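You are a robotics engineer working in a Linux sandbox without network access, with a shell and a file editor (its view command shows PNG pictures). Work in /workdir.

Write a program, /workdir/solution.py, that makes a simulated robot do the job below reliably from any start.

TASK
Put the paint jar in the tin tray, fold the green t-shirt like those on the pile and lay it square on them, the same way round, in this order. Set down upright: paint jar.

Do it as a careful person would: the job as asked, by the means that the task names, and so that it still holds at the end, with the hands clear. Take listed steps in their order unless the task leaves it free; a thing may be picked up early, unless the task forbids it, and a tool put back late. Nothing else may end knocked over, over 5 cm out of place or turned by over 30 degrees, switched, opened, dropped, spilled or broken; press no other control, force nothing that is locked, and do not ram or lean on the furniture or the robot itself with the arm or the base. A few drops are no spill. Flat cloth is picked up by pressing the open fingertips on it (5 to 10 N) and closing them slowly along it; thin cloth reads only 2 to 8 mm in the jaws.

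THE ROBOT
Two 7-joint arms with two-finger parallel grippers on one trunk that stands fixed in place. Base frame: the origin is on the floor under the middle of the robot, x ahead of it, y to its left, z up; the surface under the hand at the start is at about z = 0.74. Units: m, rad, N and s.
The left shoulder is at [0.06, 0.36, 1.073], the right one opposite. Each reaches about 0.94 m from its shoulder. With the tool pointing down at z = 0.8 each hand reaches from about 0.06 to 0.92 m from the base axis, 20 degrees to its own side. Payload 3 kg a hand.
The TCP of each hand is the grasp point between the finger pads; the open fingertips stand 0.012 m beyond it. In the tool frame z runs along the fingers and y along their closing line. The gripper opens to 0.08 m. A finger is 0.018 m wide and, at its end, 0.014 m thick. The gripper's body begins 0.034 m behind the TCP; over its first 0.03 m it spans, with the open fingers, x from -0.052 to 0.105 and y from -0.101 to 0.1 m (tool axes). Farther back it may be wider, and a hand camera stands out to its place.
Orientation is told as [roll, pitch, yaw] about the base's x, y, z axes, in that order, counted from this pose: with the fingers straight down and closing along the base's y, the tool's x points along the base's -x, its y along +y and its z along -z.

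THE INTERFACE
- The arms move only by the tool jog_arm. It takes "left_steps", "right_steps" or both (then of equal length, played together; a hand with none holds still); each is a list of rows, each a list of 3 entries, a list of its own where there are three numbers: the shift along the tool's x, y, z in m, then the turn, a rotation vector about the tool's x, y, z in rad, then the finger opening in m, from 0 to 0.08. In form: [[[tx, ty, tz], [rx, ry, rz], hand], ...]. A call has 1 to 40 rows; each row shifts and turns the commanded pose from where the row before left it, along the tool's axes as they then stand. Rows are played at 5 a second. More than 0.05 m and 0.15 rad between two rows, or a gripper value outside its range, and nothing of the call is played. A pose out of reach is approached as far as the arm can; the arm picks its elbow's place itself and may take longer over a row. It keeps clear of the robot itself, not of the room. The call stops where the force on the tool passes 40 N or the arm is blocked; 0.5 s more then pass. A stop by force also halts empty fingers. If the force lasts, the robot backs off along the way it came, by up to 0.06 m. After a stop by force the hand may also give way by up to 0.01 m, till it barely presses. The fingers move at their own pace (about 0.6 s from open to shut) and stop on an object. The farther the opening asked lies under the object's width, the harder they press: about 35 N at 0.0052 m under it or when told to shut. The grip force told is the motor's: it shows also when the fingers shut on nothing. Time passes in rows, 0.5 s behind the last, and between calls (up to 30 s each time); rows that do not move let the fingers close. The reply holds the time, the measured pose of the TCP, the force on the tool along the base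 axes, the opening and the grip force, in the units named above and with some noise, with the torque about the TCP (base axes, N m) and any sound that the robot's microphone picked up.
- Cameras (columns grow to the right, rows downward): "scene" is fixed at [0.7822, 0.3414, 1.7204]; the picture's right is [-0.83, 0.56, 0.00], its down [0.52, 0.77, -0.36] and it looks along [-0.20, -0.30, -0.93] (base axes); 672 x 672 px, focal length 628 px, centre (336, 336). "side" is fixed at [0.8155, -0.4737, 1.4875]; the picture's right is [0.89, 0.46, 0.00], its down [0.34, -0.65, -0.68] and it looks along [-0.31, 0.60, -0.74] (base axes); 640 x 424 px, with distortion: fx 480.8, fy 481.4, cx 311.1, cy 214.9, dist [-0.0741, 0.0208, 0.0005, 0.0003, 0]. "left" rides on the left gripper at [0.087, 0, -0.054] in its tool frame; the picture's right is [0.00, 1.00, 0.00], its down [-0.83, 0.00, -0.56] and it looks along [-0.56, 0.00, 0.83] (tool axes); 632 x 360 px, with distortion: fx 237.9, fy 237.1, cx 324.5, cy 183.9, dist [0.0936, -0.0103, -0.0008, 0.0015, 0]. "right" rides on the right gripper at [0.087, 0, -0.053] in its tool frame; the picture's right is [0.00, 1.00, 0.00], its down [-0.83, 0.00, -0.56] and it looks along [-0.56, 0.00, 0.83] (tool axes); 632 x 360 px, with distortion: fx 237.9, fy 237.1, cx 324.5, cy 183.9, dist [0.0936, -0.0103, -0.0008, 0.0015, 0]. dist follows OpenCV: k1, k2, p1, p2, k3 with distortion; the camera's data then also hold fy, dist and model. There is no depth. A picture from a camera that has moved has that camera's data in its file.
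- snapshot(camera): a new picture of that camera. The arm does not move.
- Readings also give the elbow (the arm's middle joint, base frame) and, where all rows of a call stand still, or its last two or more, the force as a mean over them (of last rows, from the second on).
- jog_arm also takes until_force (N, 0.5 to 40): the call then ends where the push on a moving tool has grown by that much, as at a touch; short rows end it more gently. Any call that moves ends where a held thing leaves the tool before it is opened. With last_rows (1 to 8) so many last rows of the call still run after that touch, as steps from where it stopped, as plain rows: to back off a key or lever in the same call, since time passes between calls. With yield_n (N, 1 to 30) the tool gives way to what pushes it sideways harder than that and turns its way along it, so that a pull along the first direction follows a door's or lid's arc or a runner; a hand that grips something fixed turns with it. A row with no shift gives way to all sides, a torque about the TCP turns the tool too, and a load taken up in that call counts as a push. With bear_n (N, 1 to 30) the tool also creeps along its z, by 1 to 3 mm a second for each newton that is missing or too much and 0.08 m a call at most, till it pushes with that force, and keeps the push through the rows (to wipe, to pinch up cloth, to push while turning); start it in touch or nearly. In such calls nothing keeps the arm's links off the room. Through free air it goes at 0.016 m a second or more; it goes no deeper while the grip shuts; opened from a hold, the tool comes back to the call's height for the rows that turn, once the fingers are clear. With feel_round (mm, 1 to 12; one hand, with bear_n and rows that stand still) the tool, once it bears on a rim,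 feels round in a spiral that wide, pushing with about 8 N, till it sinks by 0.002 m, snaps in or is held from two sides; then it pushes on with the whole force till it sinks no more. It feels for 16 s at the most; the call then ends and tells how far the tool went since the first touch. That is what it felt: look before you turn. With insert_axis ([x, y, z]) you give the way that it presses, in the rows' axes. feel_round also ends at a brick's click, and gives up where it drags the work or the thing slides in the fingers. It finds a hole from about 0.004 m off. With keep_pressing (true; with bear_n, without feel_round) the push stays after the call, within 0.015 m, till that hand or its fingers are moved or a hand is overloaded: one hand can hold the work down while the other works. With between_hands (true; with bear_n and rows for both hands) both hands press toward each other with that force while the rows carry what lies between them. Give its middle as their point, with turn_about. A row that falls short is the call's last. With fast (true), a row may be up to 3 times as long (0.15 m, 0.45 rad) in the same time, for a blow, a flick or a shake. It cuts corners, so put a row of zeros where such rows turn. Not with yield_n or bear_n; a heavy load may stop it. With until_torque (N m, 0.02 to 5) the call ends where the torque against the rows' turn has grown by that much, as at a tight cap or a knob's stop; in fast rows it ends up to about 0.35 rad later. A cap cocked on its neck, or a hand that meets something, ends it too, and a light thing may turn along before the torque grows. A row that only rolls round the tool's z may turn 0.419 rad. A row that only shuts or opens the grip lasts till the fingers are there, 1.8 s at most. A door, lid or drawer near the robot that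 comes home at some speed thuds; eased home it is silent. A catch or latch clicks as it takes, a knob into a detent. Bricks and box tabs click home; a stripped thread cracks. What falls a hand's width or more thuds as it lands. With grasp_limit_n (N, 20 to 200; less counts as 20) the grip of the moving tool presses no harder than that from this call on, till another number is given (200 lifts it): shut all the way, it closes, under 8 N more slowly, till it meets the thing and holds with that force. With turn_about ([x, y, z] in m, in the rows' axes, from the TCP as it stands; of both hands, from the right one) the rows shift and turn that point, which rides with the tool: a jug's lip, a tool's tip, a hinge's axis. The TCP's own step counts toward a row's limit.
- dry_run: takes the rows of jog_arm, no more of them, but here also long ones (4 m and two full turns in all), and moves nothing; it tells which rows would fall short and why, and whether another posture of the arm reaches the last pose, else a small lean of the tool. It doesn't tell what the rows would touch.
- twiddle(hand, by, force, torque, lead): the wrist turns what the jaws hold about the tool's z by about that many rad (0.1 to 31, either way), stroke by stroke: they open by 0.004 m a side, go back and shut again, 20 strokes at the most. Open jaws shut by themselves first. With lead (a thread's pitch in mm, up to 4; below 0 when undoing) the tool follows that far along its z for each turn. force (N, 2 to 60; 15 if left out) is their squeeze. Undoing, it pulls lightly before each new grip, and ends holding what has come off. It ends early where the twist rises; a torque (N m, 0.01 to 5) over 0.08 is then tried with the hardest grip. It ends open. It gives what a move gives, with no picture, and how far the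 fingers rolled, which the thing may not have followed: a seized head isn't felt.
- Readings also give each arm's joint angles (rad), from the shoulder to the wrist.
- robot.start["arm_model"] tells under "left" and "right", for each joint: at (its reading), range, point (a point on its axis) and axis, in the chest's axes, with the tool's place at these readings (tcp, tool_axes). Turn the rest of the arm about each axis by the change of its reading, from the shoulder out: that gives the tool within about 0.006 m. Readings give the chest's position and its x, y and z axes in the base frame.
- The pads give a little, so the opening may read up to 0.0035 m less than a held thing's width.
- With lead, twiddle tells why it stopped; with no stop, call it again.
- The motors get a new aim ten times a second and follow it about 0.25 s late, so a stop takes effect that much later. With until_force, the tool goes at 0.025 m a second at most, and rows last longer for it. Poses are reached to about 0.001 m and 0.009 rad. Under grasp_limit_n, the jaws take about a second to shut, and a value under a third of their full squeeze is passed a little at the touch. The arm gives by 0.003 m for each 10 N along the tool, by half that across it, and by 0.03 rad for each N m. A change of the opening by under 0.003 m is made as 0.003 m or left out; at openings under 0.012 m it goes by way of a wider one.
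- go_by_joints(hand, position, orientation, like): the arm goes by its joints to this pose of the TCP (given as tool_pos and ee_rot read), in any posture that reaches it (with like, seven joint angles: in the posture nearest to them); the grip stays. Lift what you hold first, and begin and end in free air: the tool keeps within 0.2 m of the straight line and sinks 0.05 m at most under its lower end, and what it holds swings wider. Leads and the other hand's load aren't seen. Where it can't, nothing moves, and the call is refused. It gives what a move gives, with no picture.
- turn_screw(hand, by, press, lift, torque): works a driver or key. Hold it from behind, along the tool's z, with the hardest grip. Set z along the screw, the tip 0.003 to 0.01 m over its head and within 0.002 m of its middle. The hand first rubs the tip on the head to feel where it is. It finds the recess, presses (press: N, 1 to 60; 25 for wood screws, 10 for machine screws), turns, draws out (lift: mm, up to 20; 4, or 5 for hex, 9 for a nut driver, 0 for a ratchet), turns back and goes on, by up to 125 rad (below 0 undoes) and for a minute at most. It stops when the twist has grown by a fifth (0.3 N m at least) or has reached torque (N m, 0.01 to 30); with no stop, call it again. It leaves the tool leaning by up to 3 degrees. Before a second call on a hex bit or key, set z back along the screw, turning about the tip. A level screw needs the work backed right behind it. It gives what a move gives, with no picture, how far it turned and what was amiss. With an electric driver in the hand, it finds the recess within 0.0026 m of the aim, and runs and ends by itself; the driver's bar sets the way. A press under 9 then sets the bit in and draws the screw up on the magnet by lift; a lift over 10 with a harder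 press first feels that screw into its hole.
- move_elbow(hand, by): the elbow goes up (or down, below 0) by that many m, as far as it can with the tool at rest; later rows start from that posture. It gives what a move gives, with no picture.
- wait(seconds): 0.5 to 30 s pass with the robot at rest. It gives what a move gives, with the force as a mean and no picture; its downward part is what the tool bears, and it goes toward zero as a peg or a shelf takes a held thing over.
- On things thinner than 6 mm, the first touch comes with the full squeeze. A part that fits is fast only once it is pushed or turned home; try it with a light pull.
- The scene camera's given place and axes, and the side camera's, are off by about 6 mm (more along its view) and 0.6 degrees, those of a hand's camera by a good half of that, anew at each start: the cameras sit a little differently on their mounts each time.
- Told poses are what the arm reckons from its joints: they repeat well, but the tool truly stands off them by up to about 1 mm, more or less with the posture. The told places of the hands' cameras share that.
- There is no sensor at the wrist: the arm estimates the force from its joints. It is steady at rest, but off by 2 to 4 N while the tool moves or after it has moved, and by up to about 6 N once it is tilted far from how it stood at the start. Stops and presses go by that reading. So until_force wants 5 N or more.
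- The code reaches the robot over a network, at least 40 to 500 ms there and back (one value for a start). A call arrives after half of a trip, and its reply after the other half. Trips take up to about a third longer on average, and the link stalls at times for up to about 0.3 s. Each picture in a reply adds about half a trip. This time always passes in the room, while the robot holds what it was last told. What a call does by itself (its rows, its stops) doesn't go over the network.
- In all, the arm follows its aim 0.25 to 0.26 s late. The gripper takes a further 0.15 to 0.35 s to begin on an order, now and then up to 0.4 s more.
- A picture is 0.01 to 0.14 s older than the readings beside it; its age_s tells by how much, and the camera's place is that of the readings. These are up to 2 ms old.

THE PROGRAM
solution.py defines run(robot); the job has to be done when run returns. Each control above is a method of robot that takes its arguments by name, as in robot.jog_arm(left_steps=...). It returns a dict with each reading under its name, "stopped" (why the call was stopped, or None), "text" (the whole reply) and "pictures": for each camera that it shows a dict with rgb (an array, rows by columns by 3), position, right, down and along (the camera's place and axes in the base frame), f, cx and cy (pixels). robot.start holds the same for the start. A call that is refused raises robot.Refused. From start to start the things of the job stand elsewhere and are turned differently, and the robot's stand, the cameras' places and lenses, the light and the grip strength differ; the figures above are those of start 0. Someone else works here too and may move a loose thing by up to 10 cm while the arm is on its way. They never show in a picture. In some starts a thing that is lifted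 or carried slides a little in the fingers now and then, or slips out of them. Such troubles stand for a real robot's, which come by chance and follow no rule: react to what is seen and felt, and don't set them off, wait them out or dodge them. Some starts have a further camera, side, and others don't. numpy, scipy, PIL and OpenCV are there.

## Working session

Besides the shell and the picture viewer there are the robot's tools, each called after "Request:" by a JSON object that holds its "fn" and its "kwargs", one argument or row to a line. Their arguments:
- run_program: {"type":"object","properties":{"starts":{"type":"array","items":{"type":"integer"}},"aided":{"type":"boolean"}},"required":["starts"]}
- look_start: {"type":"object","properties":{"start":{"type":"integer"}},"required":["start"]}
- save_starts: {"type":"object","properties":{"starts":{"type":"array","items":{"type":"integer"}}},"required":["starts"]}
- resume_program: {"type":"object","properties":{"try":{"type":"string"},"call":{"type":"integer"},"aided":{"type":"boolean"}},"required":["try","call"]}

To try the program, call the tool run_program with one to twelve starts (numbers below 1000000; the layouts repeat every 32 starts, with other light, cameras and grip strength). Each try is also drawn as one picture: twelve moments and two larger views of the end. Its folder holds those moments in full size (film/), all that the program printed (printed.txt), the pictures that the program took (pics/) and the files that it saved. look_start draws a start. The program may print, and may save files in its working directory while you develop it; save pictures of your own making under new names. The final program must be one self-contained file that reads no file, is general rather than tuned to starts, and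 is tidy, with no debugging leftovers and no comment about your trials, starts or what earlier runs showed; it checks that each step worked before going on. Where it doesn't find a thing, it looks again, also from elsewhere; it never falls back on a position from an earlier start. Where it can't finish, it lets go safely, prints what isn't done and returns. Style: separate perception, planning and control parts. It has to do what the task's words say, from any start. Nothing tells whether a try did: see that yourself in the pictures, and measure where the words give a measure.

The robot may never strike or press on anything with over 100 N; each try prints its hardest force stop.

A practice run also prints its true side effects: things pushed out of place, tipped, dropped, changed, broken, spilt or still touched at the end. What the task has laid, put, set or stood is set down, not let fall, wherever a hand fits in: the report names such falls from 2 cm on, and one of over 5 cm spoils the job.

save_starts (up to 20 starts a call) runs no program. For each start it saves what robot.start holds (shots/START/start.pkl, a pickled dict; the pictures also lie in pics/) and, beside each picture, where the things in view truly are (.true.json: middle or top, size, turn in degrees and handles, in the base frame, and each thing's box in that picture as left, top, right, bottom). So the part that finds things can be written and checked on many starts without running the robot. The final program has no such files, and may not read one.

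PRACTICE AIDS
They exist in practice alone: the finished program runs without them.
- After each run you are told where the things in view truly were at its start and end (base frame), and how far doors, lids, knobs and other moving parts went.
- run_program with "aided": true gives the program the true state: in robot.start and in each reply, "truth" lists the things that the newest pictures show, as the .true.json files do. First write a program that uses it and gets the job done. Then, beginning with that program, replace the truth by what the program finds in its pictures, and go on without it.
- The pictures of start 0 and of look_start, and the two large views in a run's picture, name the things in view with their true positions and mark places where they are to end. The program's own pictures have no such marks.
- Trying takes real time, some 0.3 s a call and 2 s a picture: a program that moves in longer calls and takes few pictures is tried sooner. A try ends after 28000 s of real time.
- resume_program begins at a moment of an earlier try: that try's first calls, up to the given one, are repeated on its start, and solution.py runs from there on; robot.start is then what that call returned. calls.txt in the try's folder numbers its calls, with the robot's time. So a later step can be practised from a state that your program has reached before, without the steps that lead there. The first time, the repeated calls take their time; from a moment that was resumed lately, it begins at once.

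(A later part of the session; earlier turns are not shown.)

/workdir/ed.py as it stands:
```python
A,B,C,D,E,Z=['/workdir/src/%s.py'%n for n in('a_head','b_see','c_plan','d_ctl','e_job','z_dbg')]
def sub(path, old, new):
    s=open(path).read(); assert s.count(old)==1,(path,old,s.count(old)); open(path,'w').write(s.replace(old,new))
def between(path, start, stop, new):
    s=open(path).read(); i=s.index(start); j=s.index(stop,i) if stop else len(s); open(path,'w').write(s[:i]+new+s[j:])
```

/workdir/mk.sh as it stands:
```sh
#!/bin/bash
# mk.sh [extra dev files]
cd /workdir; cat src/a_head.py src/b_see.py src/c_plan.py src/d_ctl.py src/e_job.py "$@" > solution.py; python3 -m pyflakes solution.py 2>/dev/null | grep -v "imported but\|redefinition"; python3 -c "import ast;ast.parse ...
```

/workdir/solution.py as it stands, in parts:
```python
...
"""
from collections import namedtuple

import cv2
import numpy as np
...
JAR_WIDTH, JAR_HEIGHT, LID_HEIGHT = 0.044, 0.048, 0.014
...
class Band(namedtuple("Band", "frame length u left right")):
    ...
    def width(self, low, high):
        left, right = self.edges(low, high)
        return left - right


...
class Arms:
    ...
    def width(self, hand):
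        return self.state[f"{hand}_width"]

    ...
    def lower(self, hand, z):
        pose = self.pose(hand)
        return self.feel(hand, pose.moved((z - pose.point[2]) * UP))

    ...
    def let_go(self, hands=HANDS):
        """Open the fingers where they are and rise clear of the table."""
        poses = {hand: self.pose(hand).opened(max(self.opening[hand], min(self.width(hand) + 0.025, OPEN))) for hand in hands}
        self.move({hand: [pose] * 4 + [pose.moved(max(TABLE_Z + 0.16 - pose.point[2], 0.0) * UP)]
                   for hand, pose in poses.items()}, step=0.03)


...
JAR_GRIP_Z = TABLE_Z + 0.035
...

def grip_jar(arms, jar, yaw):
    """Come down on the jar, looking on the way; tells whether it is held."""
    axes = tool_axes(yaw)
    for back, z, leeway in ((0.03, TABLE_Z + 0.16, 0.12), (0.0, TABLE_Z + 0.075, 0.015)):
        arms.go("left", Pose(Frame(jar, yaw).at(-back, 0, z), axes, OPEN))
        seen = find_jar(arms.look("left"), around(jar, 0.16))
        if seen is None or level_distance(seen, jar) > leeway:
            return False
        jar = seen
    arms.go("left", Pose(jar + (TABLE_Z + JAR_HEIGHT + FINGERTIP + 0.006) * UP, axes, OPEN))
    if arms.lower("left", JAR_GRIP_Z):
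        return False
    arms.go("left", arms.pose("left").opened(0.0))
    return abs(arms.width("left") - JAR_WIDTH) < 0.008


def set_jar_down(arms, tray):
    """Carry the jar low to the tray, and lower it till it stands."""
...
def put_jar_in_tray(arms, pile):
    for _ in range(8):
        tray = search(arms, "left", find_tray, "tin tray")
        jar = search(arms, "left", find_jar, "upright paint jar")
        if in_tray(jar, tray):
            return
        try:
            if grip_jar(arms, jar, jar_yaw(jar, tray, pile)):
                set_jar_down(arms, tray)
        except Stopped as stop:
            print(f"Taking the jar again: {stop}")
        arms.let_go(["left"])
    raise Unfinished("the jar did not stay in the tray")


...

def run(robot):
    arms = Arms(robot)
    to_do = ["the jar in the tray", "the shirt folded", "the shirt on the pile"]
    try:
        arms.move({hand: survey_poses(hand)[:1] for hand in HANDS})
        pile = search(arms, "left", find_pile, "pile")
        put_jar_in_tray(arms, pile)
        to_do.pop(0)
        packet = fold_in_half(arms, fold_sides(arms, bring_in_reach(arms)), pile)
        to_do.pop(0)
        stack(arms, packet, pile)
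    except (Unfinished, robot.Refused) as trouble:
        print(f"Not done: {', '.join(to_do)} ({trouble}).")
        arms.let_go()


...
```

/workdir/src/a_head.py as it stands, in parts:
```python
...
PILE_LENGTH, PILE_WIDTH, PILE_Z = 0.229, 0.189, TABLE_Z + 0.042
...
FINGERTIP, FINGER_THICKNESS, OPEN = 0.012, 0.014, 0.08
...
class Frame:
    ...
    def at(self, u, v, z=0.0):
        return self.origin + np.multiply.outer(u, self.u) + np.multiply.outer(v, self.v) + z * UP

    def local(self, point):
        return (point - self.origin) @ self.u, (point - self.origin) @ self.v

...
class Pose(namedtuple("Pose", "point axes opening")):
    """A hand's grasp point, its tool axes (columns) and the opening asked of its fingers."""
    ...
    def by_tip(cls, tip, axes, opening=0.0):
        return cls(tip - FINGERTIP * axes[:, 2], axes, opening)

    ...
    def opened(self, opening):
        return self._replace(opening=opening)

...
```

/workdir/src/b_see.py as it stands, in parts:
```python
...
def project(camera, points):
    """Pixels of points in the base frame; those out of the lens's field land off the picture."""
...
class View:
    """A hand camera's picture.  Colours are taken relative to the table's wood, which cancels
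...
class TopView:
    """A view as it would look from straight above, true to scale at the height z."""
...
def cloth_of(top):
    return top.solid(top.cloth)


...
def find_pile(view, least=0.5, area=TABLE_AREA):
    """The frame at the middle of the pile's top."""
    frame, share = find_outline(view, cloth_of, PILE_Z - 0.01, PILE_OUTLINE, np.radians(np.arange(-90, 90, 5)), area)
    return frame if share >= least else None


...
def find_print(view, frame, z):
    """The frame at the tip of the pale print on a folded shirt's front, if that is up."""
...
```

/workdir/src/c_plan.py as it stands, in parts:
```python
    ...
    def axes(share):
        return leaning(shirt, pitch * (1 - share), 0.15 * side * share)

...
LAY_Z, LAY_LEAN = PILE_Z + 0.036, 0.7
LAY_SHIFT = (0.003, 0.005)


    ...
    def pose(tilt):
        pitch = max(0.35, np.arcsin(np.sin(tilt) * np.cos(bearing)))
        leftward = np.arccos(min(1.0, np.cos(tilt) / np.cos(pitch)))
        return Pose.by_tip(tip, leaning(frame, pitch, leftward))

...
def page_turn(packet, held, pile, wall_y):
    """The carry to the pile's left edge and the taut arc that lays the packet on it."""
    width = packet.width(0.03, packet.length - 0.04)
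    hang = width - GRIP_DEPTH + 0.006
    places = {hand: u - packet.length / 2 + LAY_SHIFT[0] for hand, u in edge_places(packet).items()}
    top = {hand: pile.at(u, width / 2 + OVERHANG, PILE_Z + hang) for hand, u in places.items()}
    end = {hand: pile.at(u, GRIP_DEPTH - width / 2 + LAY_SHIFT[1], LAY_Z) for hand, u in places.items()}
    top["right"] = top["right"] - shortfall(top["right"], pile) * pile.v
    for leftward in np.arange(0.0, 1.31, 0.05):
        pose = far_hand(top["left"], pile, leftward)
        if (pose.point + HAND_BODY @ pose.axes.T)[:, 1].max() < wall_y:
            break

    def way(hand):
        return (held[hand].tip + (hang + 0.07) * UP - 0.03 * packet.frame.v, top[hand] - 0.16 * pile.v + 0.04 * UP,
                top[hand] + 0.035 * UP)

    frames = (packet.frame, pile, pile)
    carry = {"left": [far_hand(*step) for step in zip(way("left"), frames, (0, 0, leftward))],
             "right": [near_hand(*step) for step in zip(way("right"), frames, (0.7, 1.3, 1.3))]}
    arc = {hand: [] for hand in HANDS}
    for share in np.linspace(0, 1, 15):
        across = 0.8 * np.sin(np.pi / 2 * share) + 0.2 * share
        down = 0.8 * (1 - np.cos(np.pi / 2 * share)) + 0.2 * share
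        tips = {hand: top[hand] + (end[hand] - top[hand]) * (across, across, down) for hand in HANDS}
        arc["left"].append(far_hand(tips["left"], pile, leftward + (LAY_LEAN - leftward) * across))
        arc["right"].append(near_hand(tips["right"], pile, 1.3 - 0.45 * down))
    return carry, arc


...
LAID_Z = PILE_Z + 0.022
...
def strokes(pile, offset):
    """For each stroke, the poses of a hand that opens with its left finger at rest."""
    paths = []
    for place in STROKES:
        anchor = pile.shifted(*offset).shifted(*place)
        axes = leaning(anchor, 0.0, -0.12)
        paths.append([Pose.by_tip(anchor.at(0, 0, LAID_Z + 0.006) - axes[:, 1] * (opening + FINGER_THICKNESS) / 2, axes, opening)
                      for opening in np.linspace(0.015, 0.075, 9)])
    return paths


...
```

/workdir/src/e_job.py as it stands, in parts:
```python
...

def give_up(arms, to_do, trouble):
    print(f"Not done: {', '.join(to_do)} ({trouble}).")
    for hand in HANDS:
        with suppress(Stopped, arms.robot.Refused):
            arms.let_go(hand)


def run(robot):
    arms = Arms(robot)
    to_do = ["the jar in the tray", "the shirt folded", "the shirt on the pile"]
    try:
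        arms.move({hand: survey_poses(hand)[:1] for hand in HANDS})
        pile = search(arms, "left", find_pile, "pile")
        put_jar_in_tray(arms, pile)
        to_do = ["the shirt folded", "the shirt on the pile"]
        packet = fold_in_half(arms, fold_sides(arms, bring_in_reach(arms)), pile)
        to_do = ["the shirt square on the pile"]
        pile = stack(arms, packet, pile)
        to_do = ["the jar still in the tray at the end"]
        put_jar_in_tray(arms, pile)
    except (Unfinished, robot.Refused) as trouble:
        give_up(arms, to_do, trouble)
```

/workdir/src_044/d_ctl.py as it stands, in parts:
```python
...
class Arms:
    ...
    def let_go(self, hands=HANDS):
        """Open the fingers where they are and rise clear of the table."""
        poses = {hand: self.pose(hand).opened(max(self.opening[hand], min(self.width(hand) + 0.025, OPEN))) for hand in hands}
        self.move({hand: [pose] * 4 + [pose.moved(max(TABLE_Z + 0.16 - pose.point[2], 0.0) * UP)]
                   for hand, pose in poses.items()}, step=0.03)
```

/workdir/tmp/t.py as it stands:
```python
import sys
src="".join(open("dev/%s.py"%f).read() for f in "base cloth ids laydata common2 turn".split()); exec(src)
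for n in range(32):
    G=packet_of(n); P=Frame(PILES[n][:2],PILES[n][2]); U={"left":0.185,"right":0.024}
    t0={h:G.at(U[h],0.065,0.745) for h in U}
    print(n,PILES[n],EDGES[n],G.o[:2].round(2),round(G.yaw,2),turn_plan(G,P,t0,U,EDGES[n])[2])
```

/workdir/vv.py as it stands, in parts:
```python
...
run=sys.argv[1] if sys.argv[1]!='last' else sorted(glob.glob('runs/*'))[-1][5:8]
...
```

```bash
cd /workdir; cat > /tmp/e2.py <<'EOF'
exec(open('/workdir/ed.py').read())
sub(A, "from collections import namedtuple\n", "from collections import namedtuple\nfrom contextlib import suppress\n")
between(E, "def give_up(", "def run(", "")
sub(E, '''        give_up(arms, to_do, trouble)
''', '''        print(f"Not done: {to_do} ({trouble}).")
        with suppress(Stopped, robot.Refused):
            arms.let_go()
''')
sub(E, '''["the jar in the tray", "the shirt folded", "the shirt on the pile"]''', '''"the jar in the tray, the shirt folded and on the pile"''')
sub(E, '''["the shirt folded", "the shirt on the pile"]''', '''"the shirt folded and on the pile"''')
sub(E, '''["the shirt square on the pile"]''', '''"the shirt square on the pile"''')
sub(E, '''["the jar still in the tray at the end"]''', '''"the jar still in the tray at the end"''')
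sub(E, '''def grip_jar(''', '''def holds_jar(arms):
    return arms.opening["left"] == 0.0 and abs(arms.width("left") - JAR_WIDTH) < 0.008


def grip_jar(''')
sub(E, '''    return abs(arms.width("left") - JAR_WIDTH) < 0.008


def set''', '''    return holds_jar(arms)


def set''')
sub(E, '''            print(f"Taking the jar again: {stop}")
''', '''            print(f"Taking the jar again: {stop}")
            if holds_jar(arms):
                arms.lower("left", JAR_GRIP_Z - 0.008)
''')
EOF
python3 /tmp/e2.py; ./mk.sh; python3 - <<'EOF'
import ast,re
s=open('/workdir/solution.py').read()
t=ast.parse(s)
names=set()
for n in ast.walk(t):
    if isinstance(n,(ast.FunctionDef,ast.ClassDef)): names.add(n.name)
for n in t.body:
    if isinstance(n,ast.Assign):
        for x in ast.walk(n):
            if isinstance(x,ast.Name) and isinstance(x.ctx,ast.Store): names.add(x.id)
for k in sorted(names):
    if len(re.findall(r'\b'+k+r'\b',s))<2: print('unused',k)
print(max(len(l) for l in s.splitlines()), len(s.splitlines()))
for i,l in enumerate(s.splitlines()):
    if len(l)>125: print(i+1,len(l),l[:60])
EOF
python3 -m pyflakes solution.py; cat vv.py; ls runs | tail -3; ls runs/044*/ | head -20
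```

```text
unused run
129 1140
681 129         paths.append([Pose.by_tip(anchor.at(0, 0, LAID_Z + 0
829 126         poses = {hand: self.pose(hand).opened(max(self.openi
import sys, cv2, pickle, numpy as np, glob
exec(open('src/a_head.py').read()+open('src/b_see.py').read())
# vv.py run names [starts]; names: strip packet pile0 pile1 pile-1 ...
run=sys.argv[1] if sys.argv[1]!='last' else sorted(glob.glob('runs/*'))[-1][5:8]
names=sys.argv[2].split(','); dirs=sorted(glob.glob('runs/%s_*'%run),key=lambda d:int(d.split('start')[-1]))
if len(sys.argv)>3: dirs=[d for d in dirs if d.split('start')[-1] in sys.argv[3].split(',')]
k=min(6,len(dirs)); N=250 if k>4 else 380; cols=[]
for d in dirs:
  col=[]
  for name in names:
    try:
        fr=pickle.load(open(d+'/frames.pkl','rb'))
        if name=='strip': f,F,uc,r,z=sorted(glob.glob(d+'/v*_fold_sides.pkl'))[-1],fr['bring_in_reach'],0.22,0.26,0.746
        elif name=='packet': f,F,uc,r,z=sorted(glob.glob(d+'/v*_fold_in_half.pkl'))[-1],fr['fold_in_half'],0.115,0.16,0.75
        else: f,F,uc,r,z=sorted(glob.glob(d+'/v*_smooth.pkl'))[int(name[4:])],fr['lay_on_pile'],0,0.16,0.797
        p=pickle.load(open(f,'rb'))[0]
    except Exception as e: col.append(np.zeros((N,N,3),np.uint8)); continue
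    U,V=np.meshgrid(np.linspace(uc+r,uc-r,N),np.linspace(r,-r,N),indexing='ij')
    im=np.ascontiguousarray(cv2.remap(p['rgb'],*project(p,Frame(*F).at(U,V,z)),cv2.INTER_CUBIC)[...,::-1])
    im=np.clip(im*(130/max(30,np.median(im[...,1])))**0.8,0,255).astype(np.uint8)
    if name.startswith('pile'):
        for v in (-0.0945,0.0945): im[::6,int((r-v)/(2*r)*N)]=(0,0,255)
        for u in (-0.1145,0.1145): im[int((r-u)/(2*r)*N),::6]=(0,0,255)
    cv2.putText(im,d.split('start')[-1]+' '+name,(3,15),0,0.45,(0,255,255),1); col.append(im)
  cols.append(np.vstack(col))
while len(cols)%k: cols.append(0*cols[0])
cv2.imwrite('tmp/a.png',np.vstack([np.hstack(cols[i:i+k]) for i in range(0,len(cols),k)]))
044_start7
044_start8
044_start9
runs/044_start1/:
calls.txt
film
film.png
frames.pkl
log.txt
pics
printed.txt
solution.py
t01_start.pkl
t02_put_jar_in_tray.pkl
t03_put_jar_in_tray.pkl
t04_grip_jar.pkl
t05_grip_jar.pkl
t06_set_jar_down.pkl
t07_put_jar_in_tray.pkl
t08_put_jar_in_tray.pkl
t09_bring_in_reach.pkl
t10_calibrate.pkl
t11_calibrate.pkl
python3.13: No module named pyflakes
```

```bash
cd /workdir; cat > /tmp/e3.py <<'EOF'
exec(open('/workdir/ed.py').read())
sub(C, '''        paths.append([Pose.by_tip(anchor.at(0, 0, LAID_Z + 0.006) - axes[:, 1] * (opening + FINGER_THICKNESS) / 2, axes, opening)
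''', '''        rest = anchor.at(0, 0, LAID_Z + 0.006)
        paths.append([Pose.by_tip(rest - axes[:, 1] * (opening + FINGER_THICKNESS) / 2, axes, opening)
''')
sub(D, '''        poses = {hand: self.pose(hand).opened(max(self.opening[hand], min(self.width(hand) + 0.025, OPEN))) for hand in hands}
''', '''        poses = {hand: self.pose(hand).opened(np.clip(self.width(hand) + 0.025, self.opening[hand], OPEN)) for hand in hands}
''')
EOF
python3 /tmp/e3.py; ./mk.sh; ls runs/044_start1/pics runs/044_start1/film; cat runs/044_start1/printed.txt; tail -25 runs/044_start1/calls.txt; cat $(ls runs/044_start1/pics/*left.json | tail -1); cat tq.py
```

```text
runs/044_start1/film:
00_0s.png
01_12s.png
02_26s.png
03_45s.png
04_57s.png
05_68s.png
06_81s.png
07_94s.png
08_112s.png
09_139s.png
10_155s.png
11_166s.png

runs/044_start1/pics:
000_left.json
000_left.png
000_right.json
000_right.png
000_scene.json
000_scene.png
000_side.json
000_side.png
002_left.json
002_left.png
003_left.json
003_left.png
004_left.json
004_left.png
006_left.json
006_left.png
009_left.json
009_left.png
016_left.json
016_left.png
021_left.json
021_left.png
022_left.json
022_left.png
023_right.json
023_right.png
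026_right.json
026_right.png
028_right.json
028_right.png
031_right.json
031_right.png
049_right.json
049_right.png
062_right.json
062_right.png
065_left.json
065_left.png
067_left.json
067_left.png
071_left.json
071_left.png
078_left.json
078_left.png
089_left.json
089_left.png
106_left.json
106_left.png
113_left.json
113_left.png
B(len 0.449 w 0.179 0.181) B(len 0.232 w 0.186 0.180) [-3.  1. -1.] [-2.  3. -1.]
66 125.7 s jog_arm
67 128.2 s go_by_joints
68 130.9 s go_by_joints
69 132.2 s jog_arm
70 132.3 s snapshot
71 134.2 s jog_arm
72 136.6 s jog_arm
73 138.8 s jog_arm
74 139.6 s jog_arm
75 141.0 s jog_arm
76 143.4 s jog_arm
77 147.0 s jog_arm
78 148.0 s jog_arm
79 149.7 s jog_arm
80 152.1 s jog_arm
81 154.3 s jog_arm
82 155.2 s jog_arm
83 156.8 s jog_arm
84 156.9 s snapshot
85 159.7 s jog_arm
86 162.1 s jog_arm
87 163.7 s jog_arm
88 164.6 s jog_arm
89 166.2 s jog_arm
90 166.3 s snapshot
{"position": [0.4384, 0.3742, 1.1317], "right": [-0.0209, 0.9998, 0.0001], "down": [0.9685, 0.0202, 0.2484], "along": [0.2484, 0.0053, -0.9687], "f": 237.9, "cx": 324.5, "cy": 183.9, "fy": 237.1, "dist": [0.0936, -0.0103, -0.0008, 0.0015, 0], "model": "radial", "age_s": 0.025}import sys,pickle,glob,numpy as np,cv2
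exec(open('src/a_head.py').read())
def things(f):
    T=pickle.load(open(f,'rb')); return T['things'] if isinstance(T,dict) else T
for run in sys.argv[1:]:
  if run=='last': run=sorted(glob.glob('runs/*'))[-1][5:8]
  R=[]
  for d in sorted(glob.glob('runs/%s_*'%run),key=lambda d:int(d.split('start')[-1])):
    fs=sorted(glob.glob(d+'/t*_smooth.pkl'))
    if not fs: continue
    T=things(fs[-1])
    p=max([t for t in things(sorted(glob.glob(d+'/t*_measure_pile.pkl'))[-1]) if t['name']=='folded green t-shirt'],key=lambda t:t['centre'][2]); P=Frame(p['centre'],np.radians(p['yaw']+90))
    for t in T:
        if t['name']=='green t-shirt':
            C=np.array([P.local(np.array(c)) for c in t['corners']])*1000
            q=[C[np.argmax(C@np.array(s))] for s in ((1,1),(1,-1),(-1,1),(-1,-1))]
            r=np.array(q).ravel(); w=cv2.minAreaRect(C.astype(np.float32))[1]
            row=np.r_[r,min(w),max(w),np.ptp(C[:,1]),np.ptp(C[:,0]),1000*np.array(P.local(np.array(t['neck']))),1000*(t['top_z']-0.782)]; R.append(row)
            print("%3s FL %4d %4d FR %4d %4d NL %4d %4d NR %4d %4d rect %3d %3d ext %3d %3d neck %4d %4d top %d"%(d.split('start')[-1],*row))
  R=np.array(R); print("avg FL %4d %4d FR %4d %4d NL %4d %4d NR %4d %4d rect %3d %3d ext %3d %3d neck %4d %4d top %d"%tuple(R.mean(0))); print(" sd FL %4d %4d FR %4d %4d NL %4d %4d NR %4d %4d rect %3d %3d ext %3d %3d neck %4d %4d top %d"%tuple(R.std(0)))
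```

```bash
cd /workdir; cat > fv.py <<'EOF'
# fv.py run [starts]: final top view of the pile from a plain run's pictures, and outline measures
import sys, cv2, json, glob, numpy as np
from PIL import Image
exec(open('src/a_head.py').read()+open('src/b_see.py').read())
run=sys.argv[1] if sys.argv[1]!='last' else sorted(glob.glob('runs/*'))[-1][5:8]
dirs=sorted(glob.glob('runs/%s_*'%run),key=lambda d:int(d.split('start')[-1]))
if len(sys.argv)>2: dirs=[d for d in dirs if d.split('start')[-1] in sys.argv[2].split(',')]
def load(j):
    p={k:(np.array(v) if isinstance(v,list) else v) for k,v in json.load(open(j)).items()}
    p['rgb']=np.array(Image.open(j[:-4]+'png').convert('RGB')); return p
k=min(4,len(dirs)); N=340 if k>2 else 600; ims=[]; r=0.16
for d in dirs:
    name=d.split('start')[-1]
    try:
        js=sorted(glob.glob(d+'/pics/*_left.json')); lastright=sorted(glob.glob(d+'/pics/*_right.json'))[-1].split('/')[-1][:3]
        rights=[j.split('/')[-1][:3] for j in sorted(glob.glob(d+'/pics/*_right.json'))]
        over=[j for j in js if abs(json.load(open(j))['position'][2]-1.132)<0.012 and j.split('/')[-1][:3]>rights[2]]
        before,after=load(over[2]),load(over[-1])
        P=find_pile(View(before,0.08)); m=find_print(View(before,0.08),P,PILE_Z)
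        f=find_print(View(after,0.08),P,0.804)
        off=1000*np.subtract(P.local(f.at(0.02,0)),P.local(m.at(0.02,0)))
        def ext(p,z):
            t=TopView(View(p,0.08),P,z,((-r,r),(-r,r))); lab,_=ndimage.label(cloth_of(t)); M=lab==lab[160,160]
            i,j=np.nonzero(M); return 1000*np.array([t.u[i].min(),t.u[i].max(),t.v[j].min(),t.v[j].max()])
        e0,e1=ext(before,0.772),ext(after,0.79)
        print("%6s print off u %3.0f v %3.0f yaw %3.0f | beyond pile: near %3.0f far %3.0f right %3.0f left %3.0f"%(name,*off,np.degrees(f.yaw-m.yaw),*((e1-e0)*(-1,1,-1,1))))
        U,V=np.meshgrid(np.linspace(r,-r,N),np.linspace(r,-r,N),indexing='ij')
        im=np.ascontiguousarray(cv2.remap(after['rgb'],*project(after,P.at(U,V,0.797)),cv2.INTER_CUBIC)[...,::-1])
        im=np.clip(im*(130/max(30,np.median(im[...,1])))**0.8,0,255).astype(np.uint8)
        for v in (-0.0945,0.0945): im[::6,int((r-v)/(2*r)*N)]=(0,0,255)
        for u in (-0.1145,0.1145): im[int((r-u)/(2*r)*N),::6]=(0,0,255)
    except Exception as e:
        print(name,'no view',repr(e)); im=np.zeros((N,N,3),np.uint8)
    cv2.putText(im,name,(3,15),0,0.5,(0,255,255),1); ims.append(im)
while len(ims)%k: ims.append(0*ims[0])
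cv2.imwrite('tmp/a.png',np.vstack([np.hstack(ims[i:i+k]) for i in range(0,len(ims),k)]))
EOF
python3 fv.py 044; python3 tq.py 044; tail -40 solution.py
```

```text
     1 print off u   3 v   3 yaw   3 | beyond pile: near  -1 far   7 right  20 left  15
     4 print off u  -3 v   2 yaw   9 | beyond pile: near  -1 far   2 right   8 left   4
     7 print off u   2 v   3 yaw  10 | beyond pile: near   5 far   4 right  15 left   9
     8 print off u   2 v   3 yaw   5 | beyond pile: near  -1 far   5 right   8 left  10
     9 print off u   9 v   1 yaw   7 | beyond pile: near  -2 far   9 right  14 left  10
    13 print off u  -2 v   1 yaw   1 | beyond pile: near  -1 far   4 right   7 left   3
    19 print off u   0 v   1 yaw  10 | beyond pile: near  -0 far   7 right  22 left  -4
    20 print off u  -7 v  -1 yaw   8 | beyond pile: near  -0 far   0 right  11 left  -1
    25 print off u   0 v   3 yaw   9 | beyond pile: near  -0 far   6 right  11 left  -1
    28 print off u  -2 v   4 yaw   7 | beyond pile: near  -1 far   1 right  11 left   5
    30 print off u   0 v  -6 yaw   5 | beyond pile: near  -1 far   4 right  22 left  -3
    31 print off u   3 v  -1 yaw   5 | beyond pile: near  -0 far   7 right  16 left   9
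  1 FL   88  106 FR   71 -109 NL  -94   89 NR -104  -83 rect 181 216 ext 215 193 neck  103    0 top 34
  4 FL   74   97 FR   89  -88 NL -106   73 NR -104  -97 rect 186 195 ext 195 196 neck   92    9 top 36
  7 FL   86   97 FR   94  -83 NL -122   78 NR  -91 -109 rect 190 209 ext 206 216 neck   97   12 top 33
  8 FL   90   98 FR   88  -95 NL  -97   78 NR  -97  -97 rect 188 196 ext 196 188 neck   96   12 top 35
  9 FL   89   99 FR   96  -89 NL -111   76 NR  -94 -103 rect 188 202 ext 203 208 neck  106    0 top 34
 13 FL   94   89 FR   93  -99 NL  -99   82 NR -101  -95 rect 189 195 ext 189 195 neck   93    5 top 33
 19 FL   87   86 FR   86 -103 NL -103   62 NR -101 -107 rect 189 193 ext 194 190 neck  100   -1 top 35
 20 FL   87   91 FR   85  -93 NL -103   75 NR  -94  -99 rect 184 191 ext 190 190 neck   93    3 top 33
 25 FL   81   92 FR   88 -100 NL -100   71 NR  -95 -102 rect 183 193 ext 195 188 neck   98    6 top 34
 28 FL   89   94 FR   90 -103 NL  -89   78 NR -102  -92 rect 192 197 ext 198 192 neck   94   12 top 40
 30 FL   84   87 FR   91 -103 NL -105   60 NR  -90 -113 rect 190 191 ext 200 196 neck   97    1 top 42
 31 FL   80  103 FR   89 -103 NL -102   77 NR -100 -102 rect 190 207 ext 206 191 neck  102   -1 top 36
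avg FL   86   95 FR   88  -97 NL -102   75 NR  -98 -100 rect 187 199 ext 199 195 neck   98    4 top 36
 sd FL    4    6 FR    6    7 NL    8    7 NR    4    7 rect   3   7 ext   7   8 neck    4    5 top 2
    if np.abs(offset).max() > 0.025:
        raise Unfinished("the shirt does not lie square on the pile")


def stack(arms, packet, pile):
    """Lay the packet on the pile; a pile out of reach is slid nearer for that, and back."""
    calibrate(arms, "left", pile, PILE_Z + 0.27, lambda view: find_print(view, pile, PILE_Z))
    home, home_model, wall_y = measure_pile(arms, pile)
    pile, model, distance = home, home_model, slide_distance(home)
    slid = distance > 0 and push_pile(arms, home, 1, distance)
    if slid:
        pile, model, _ = measure_pile(arms, home.shifted(0, -distance))
    lay_on_pile(arms, packet, pile, wall_y)
    try:
        smooth(arms, pile, model)
    finally:
        if slid:
            push_pile(arms, pile, -1, pile.local(home.origin)[1])
    if slid and np.hypot(*laid_offset(arms, home, home_model)) > 0.04:
        raise Unfinished("the pile is not back in its place")
    return home


def run(robot):
    arms = Arms(robot)
    to_do = "the jar in the tray, the shirt folded and on the pile"
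    try:
        arms.move({hand: survey_poses(hand)[:1] for hand in HANDS})
        pile = search(arms, "left", find_pile, "pile")
        put_jar_in_tray(arms, pile)
        to_do = "the shirt folded and on the pile"
        packet = fold_in_half(arms, fold_sides(arms, bring_in_reach(arms)), pile)
        to_do = "the shirt square on the pile"
        pile = stack(arms, packet, pile)
        to_do = "the jar still in the tray at the end"
        put_jar_in_tray(arms, pile)
    except (Unfinished, robot.Refused) as trouble:
        print(f"Not done: {to_do} ({trouble}).")
        with suppress(Stopped, robot.Refused):
            arms.let_go()
```

View /workdir/tmp/a.png

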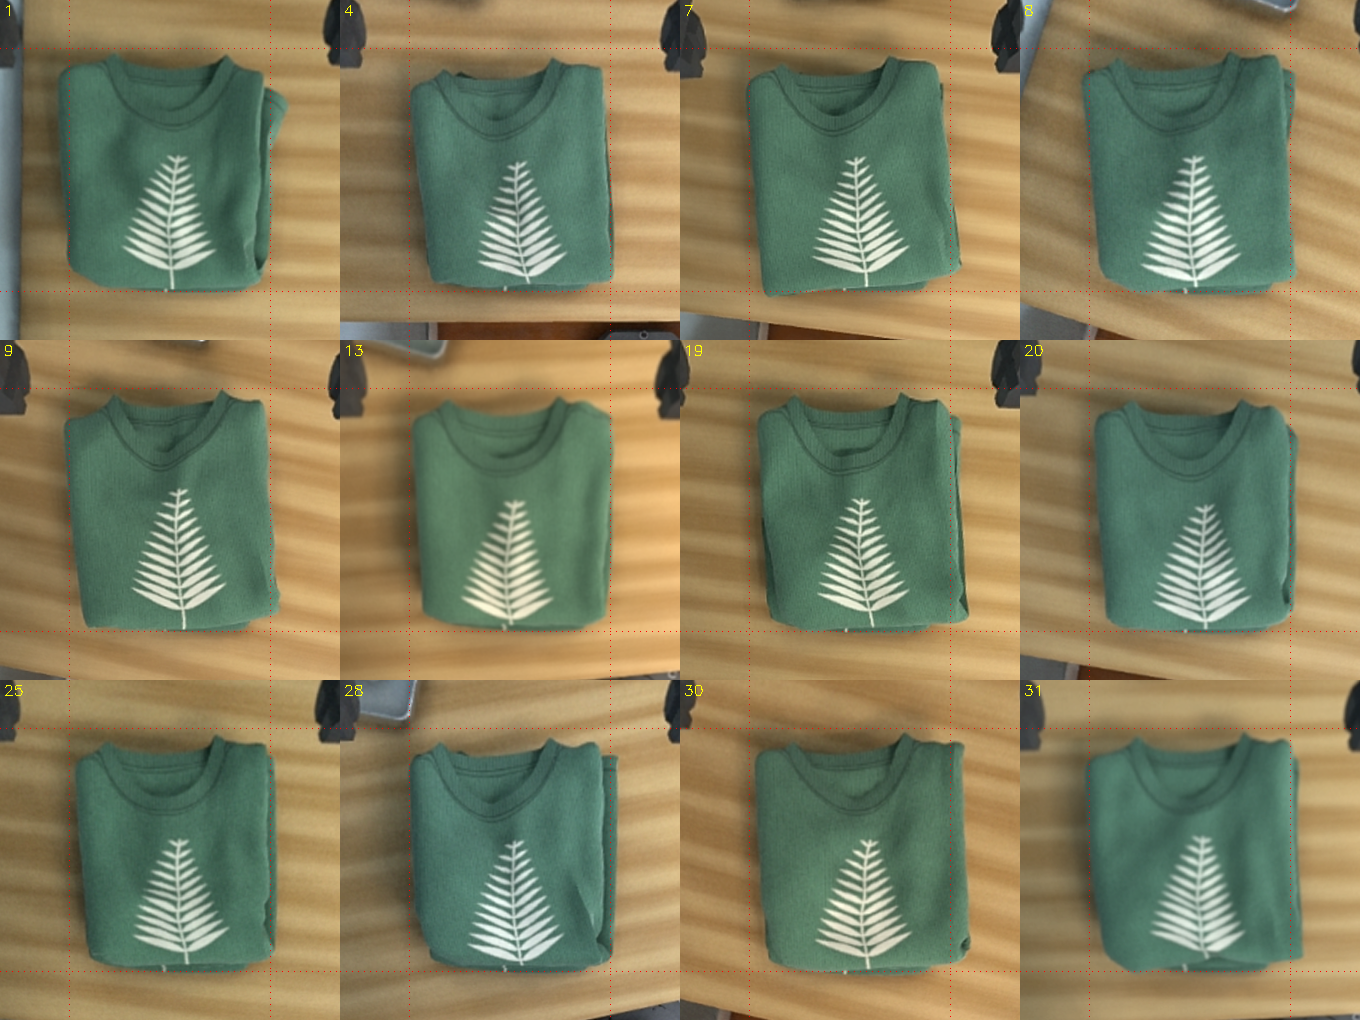

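```bash
cd /workdir; cat dev/t.py; head -c 600 dev/ids.py; ls dev
```

```text
_half = half_fold
def half_fold(strip, held):
    global HEM_INSET
    if _S["start"] in FORCE: HEM_INSET = 0.02
    return _half(strip, held)
FORCE = (4, 7, 9)
_run2 = run
def run(robot):
    _S["start"] = start_id(robot); _run2(robot)

IDS = {3: [0.8822, 0.1288, 1.7033, 0.6329, 0.2813, 1.0465], 181: [0.6938, 0.0109, 1.7416, 0.4582, 0.267, 1.0206], 245: [0.7286, 0.113, 1.7401, 0.577, 0.3016, 1.0774], 23: [0.9027, 0.1491, 1.7425, 0.5676, 0.2758, 0.9829], 277: [0.6734, 0.3822, 1.712, 0.5725, 0.2914, 1.0574], 8: [0.7888, 0.1936, 1.7125, 0.4617, 0.245, 0.9825], 5: [0.8288, 0.3556, 1.7023, 0.4751, 0.2967, 1.0335], 17: [0.5758, 0.2095, 1.7319, 0.5232, 0.3394, 1.0256], 26: [0.7059, 0.294, 1.7287, 0.5644, 0.2519, 1.0716], 137: [0.6446, 0.177, 1.7654, 0.5468, 0.3756, 1.003], 27: [0.8569, -0.0088, 1.7049, 0.5955, 0.3302, 1.0121], 213:air.py
base.py
cloth.py
common2.py
e1.py
e10.py
e11.py
e12.py
e13.py
e14.py
e15.py
e16.py
e17.py
e18.py
e19.py
e2.py
e20.py
e21.py
e22.py
e23.py
e24.py
e3.py
e30.py
e31.py
e32.py
e4.py
e5.py
e6.py
e7.py
e8.py
e9.py
edges_probe.py
front_probe.py
ids.py
laydata.py
layouts.py
mkids.py
right_probe.py
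t.py
truth.py
turn.py
wall_probe.py
```

```bash
cd /workdir; cat > /tmp/e4.py <<'EOF'
exec(open('/workdir/ed.py').read())
sub(C, "LAY_SHIFT = (0.003, 0.005)\n", "LAY_AHEAD = 0.003\nLAY_LEFT = {\"left\": 0.005, \"right\": 0.015}\n")
sub(C, "LAY_SHIFT[0]", "LAY_AHEAD")
sub(C, "LAY_SHIFT[1]", "LAY_LEFT[hand]")
EOF
python3 /tmp/e4.py
cat > dev/t.py <<'EOF'
STAGES = False
ORDER = [1, 4, 7, 8, 9, 13, 19, 20, 25, 28, 30, 31]
VARIANTS = [dict(LAY_LEFT={"left": 0.004, "right": 0.014}), dict(LAY_LEFT={"left": 0.002, "right": 0.022})]
EOF
./mk.sh src/z_dbg.py dev/ids.py dev/t.py
```

```text
(no output)
```

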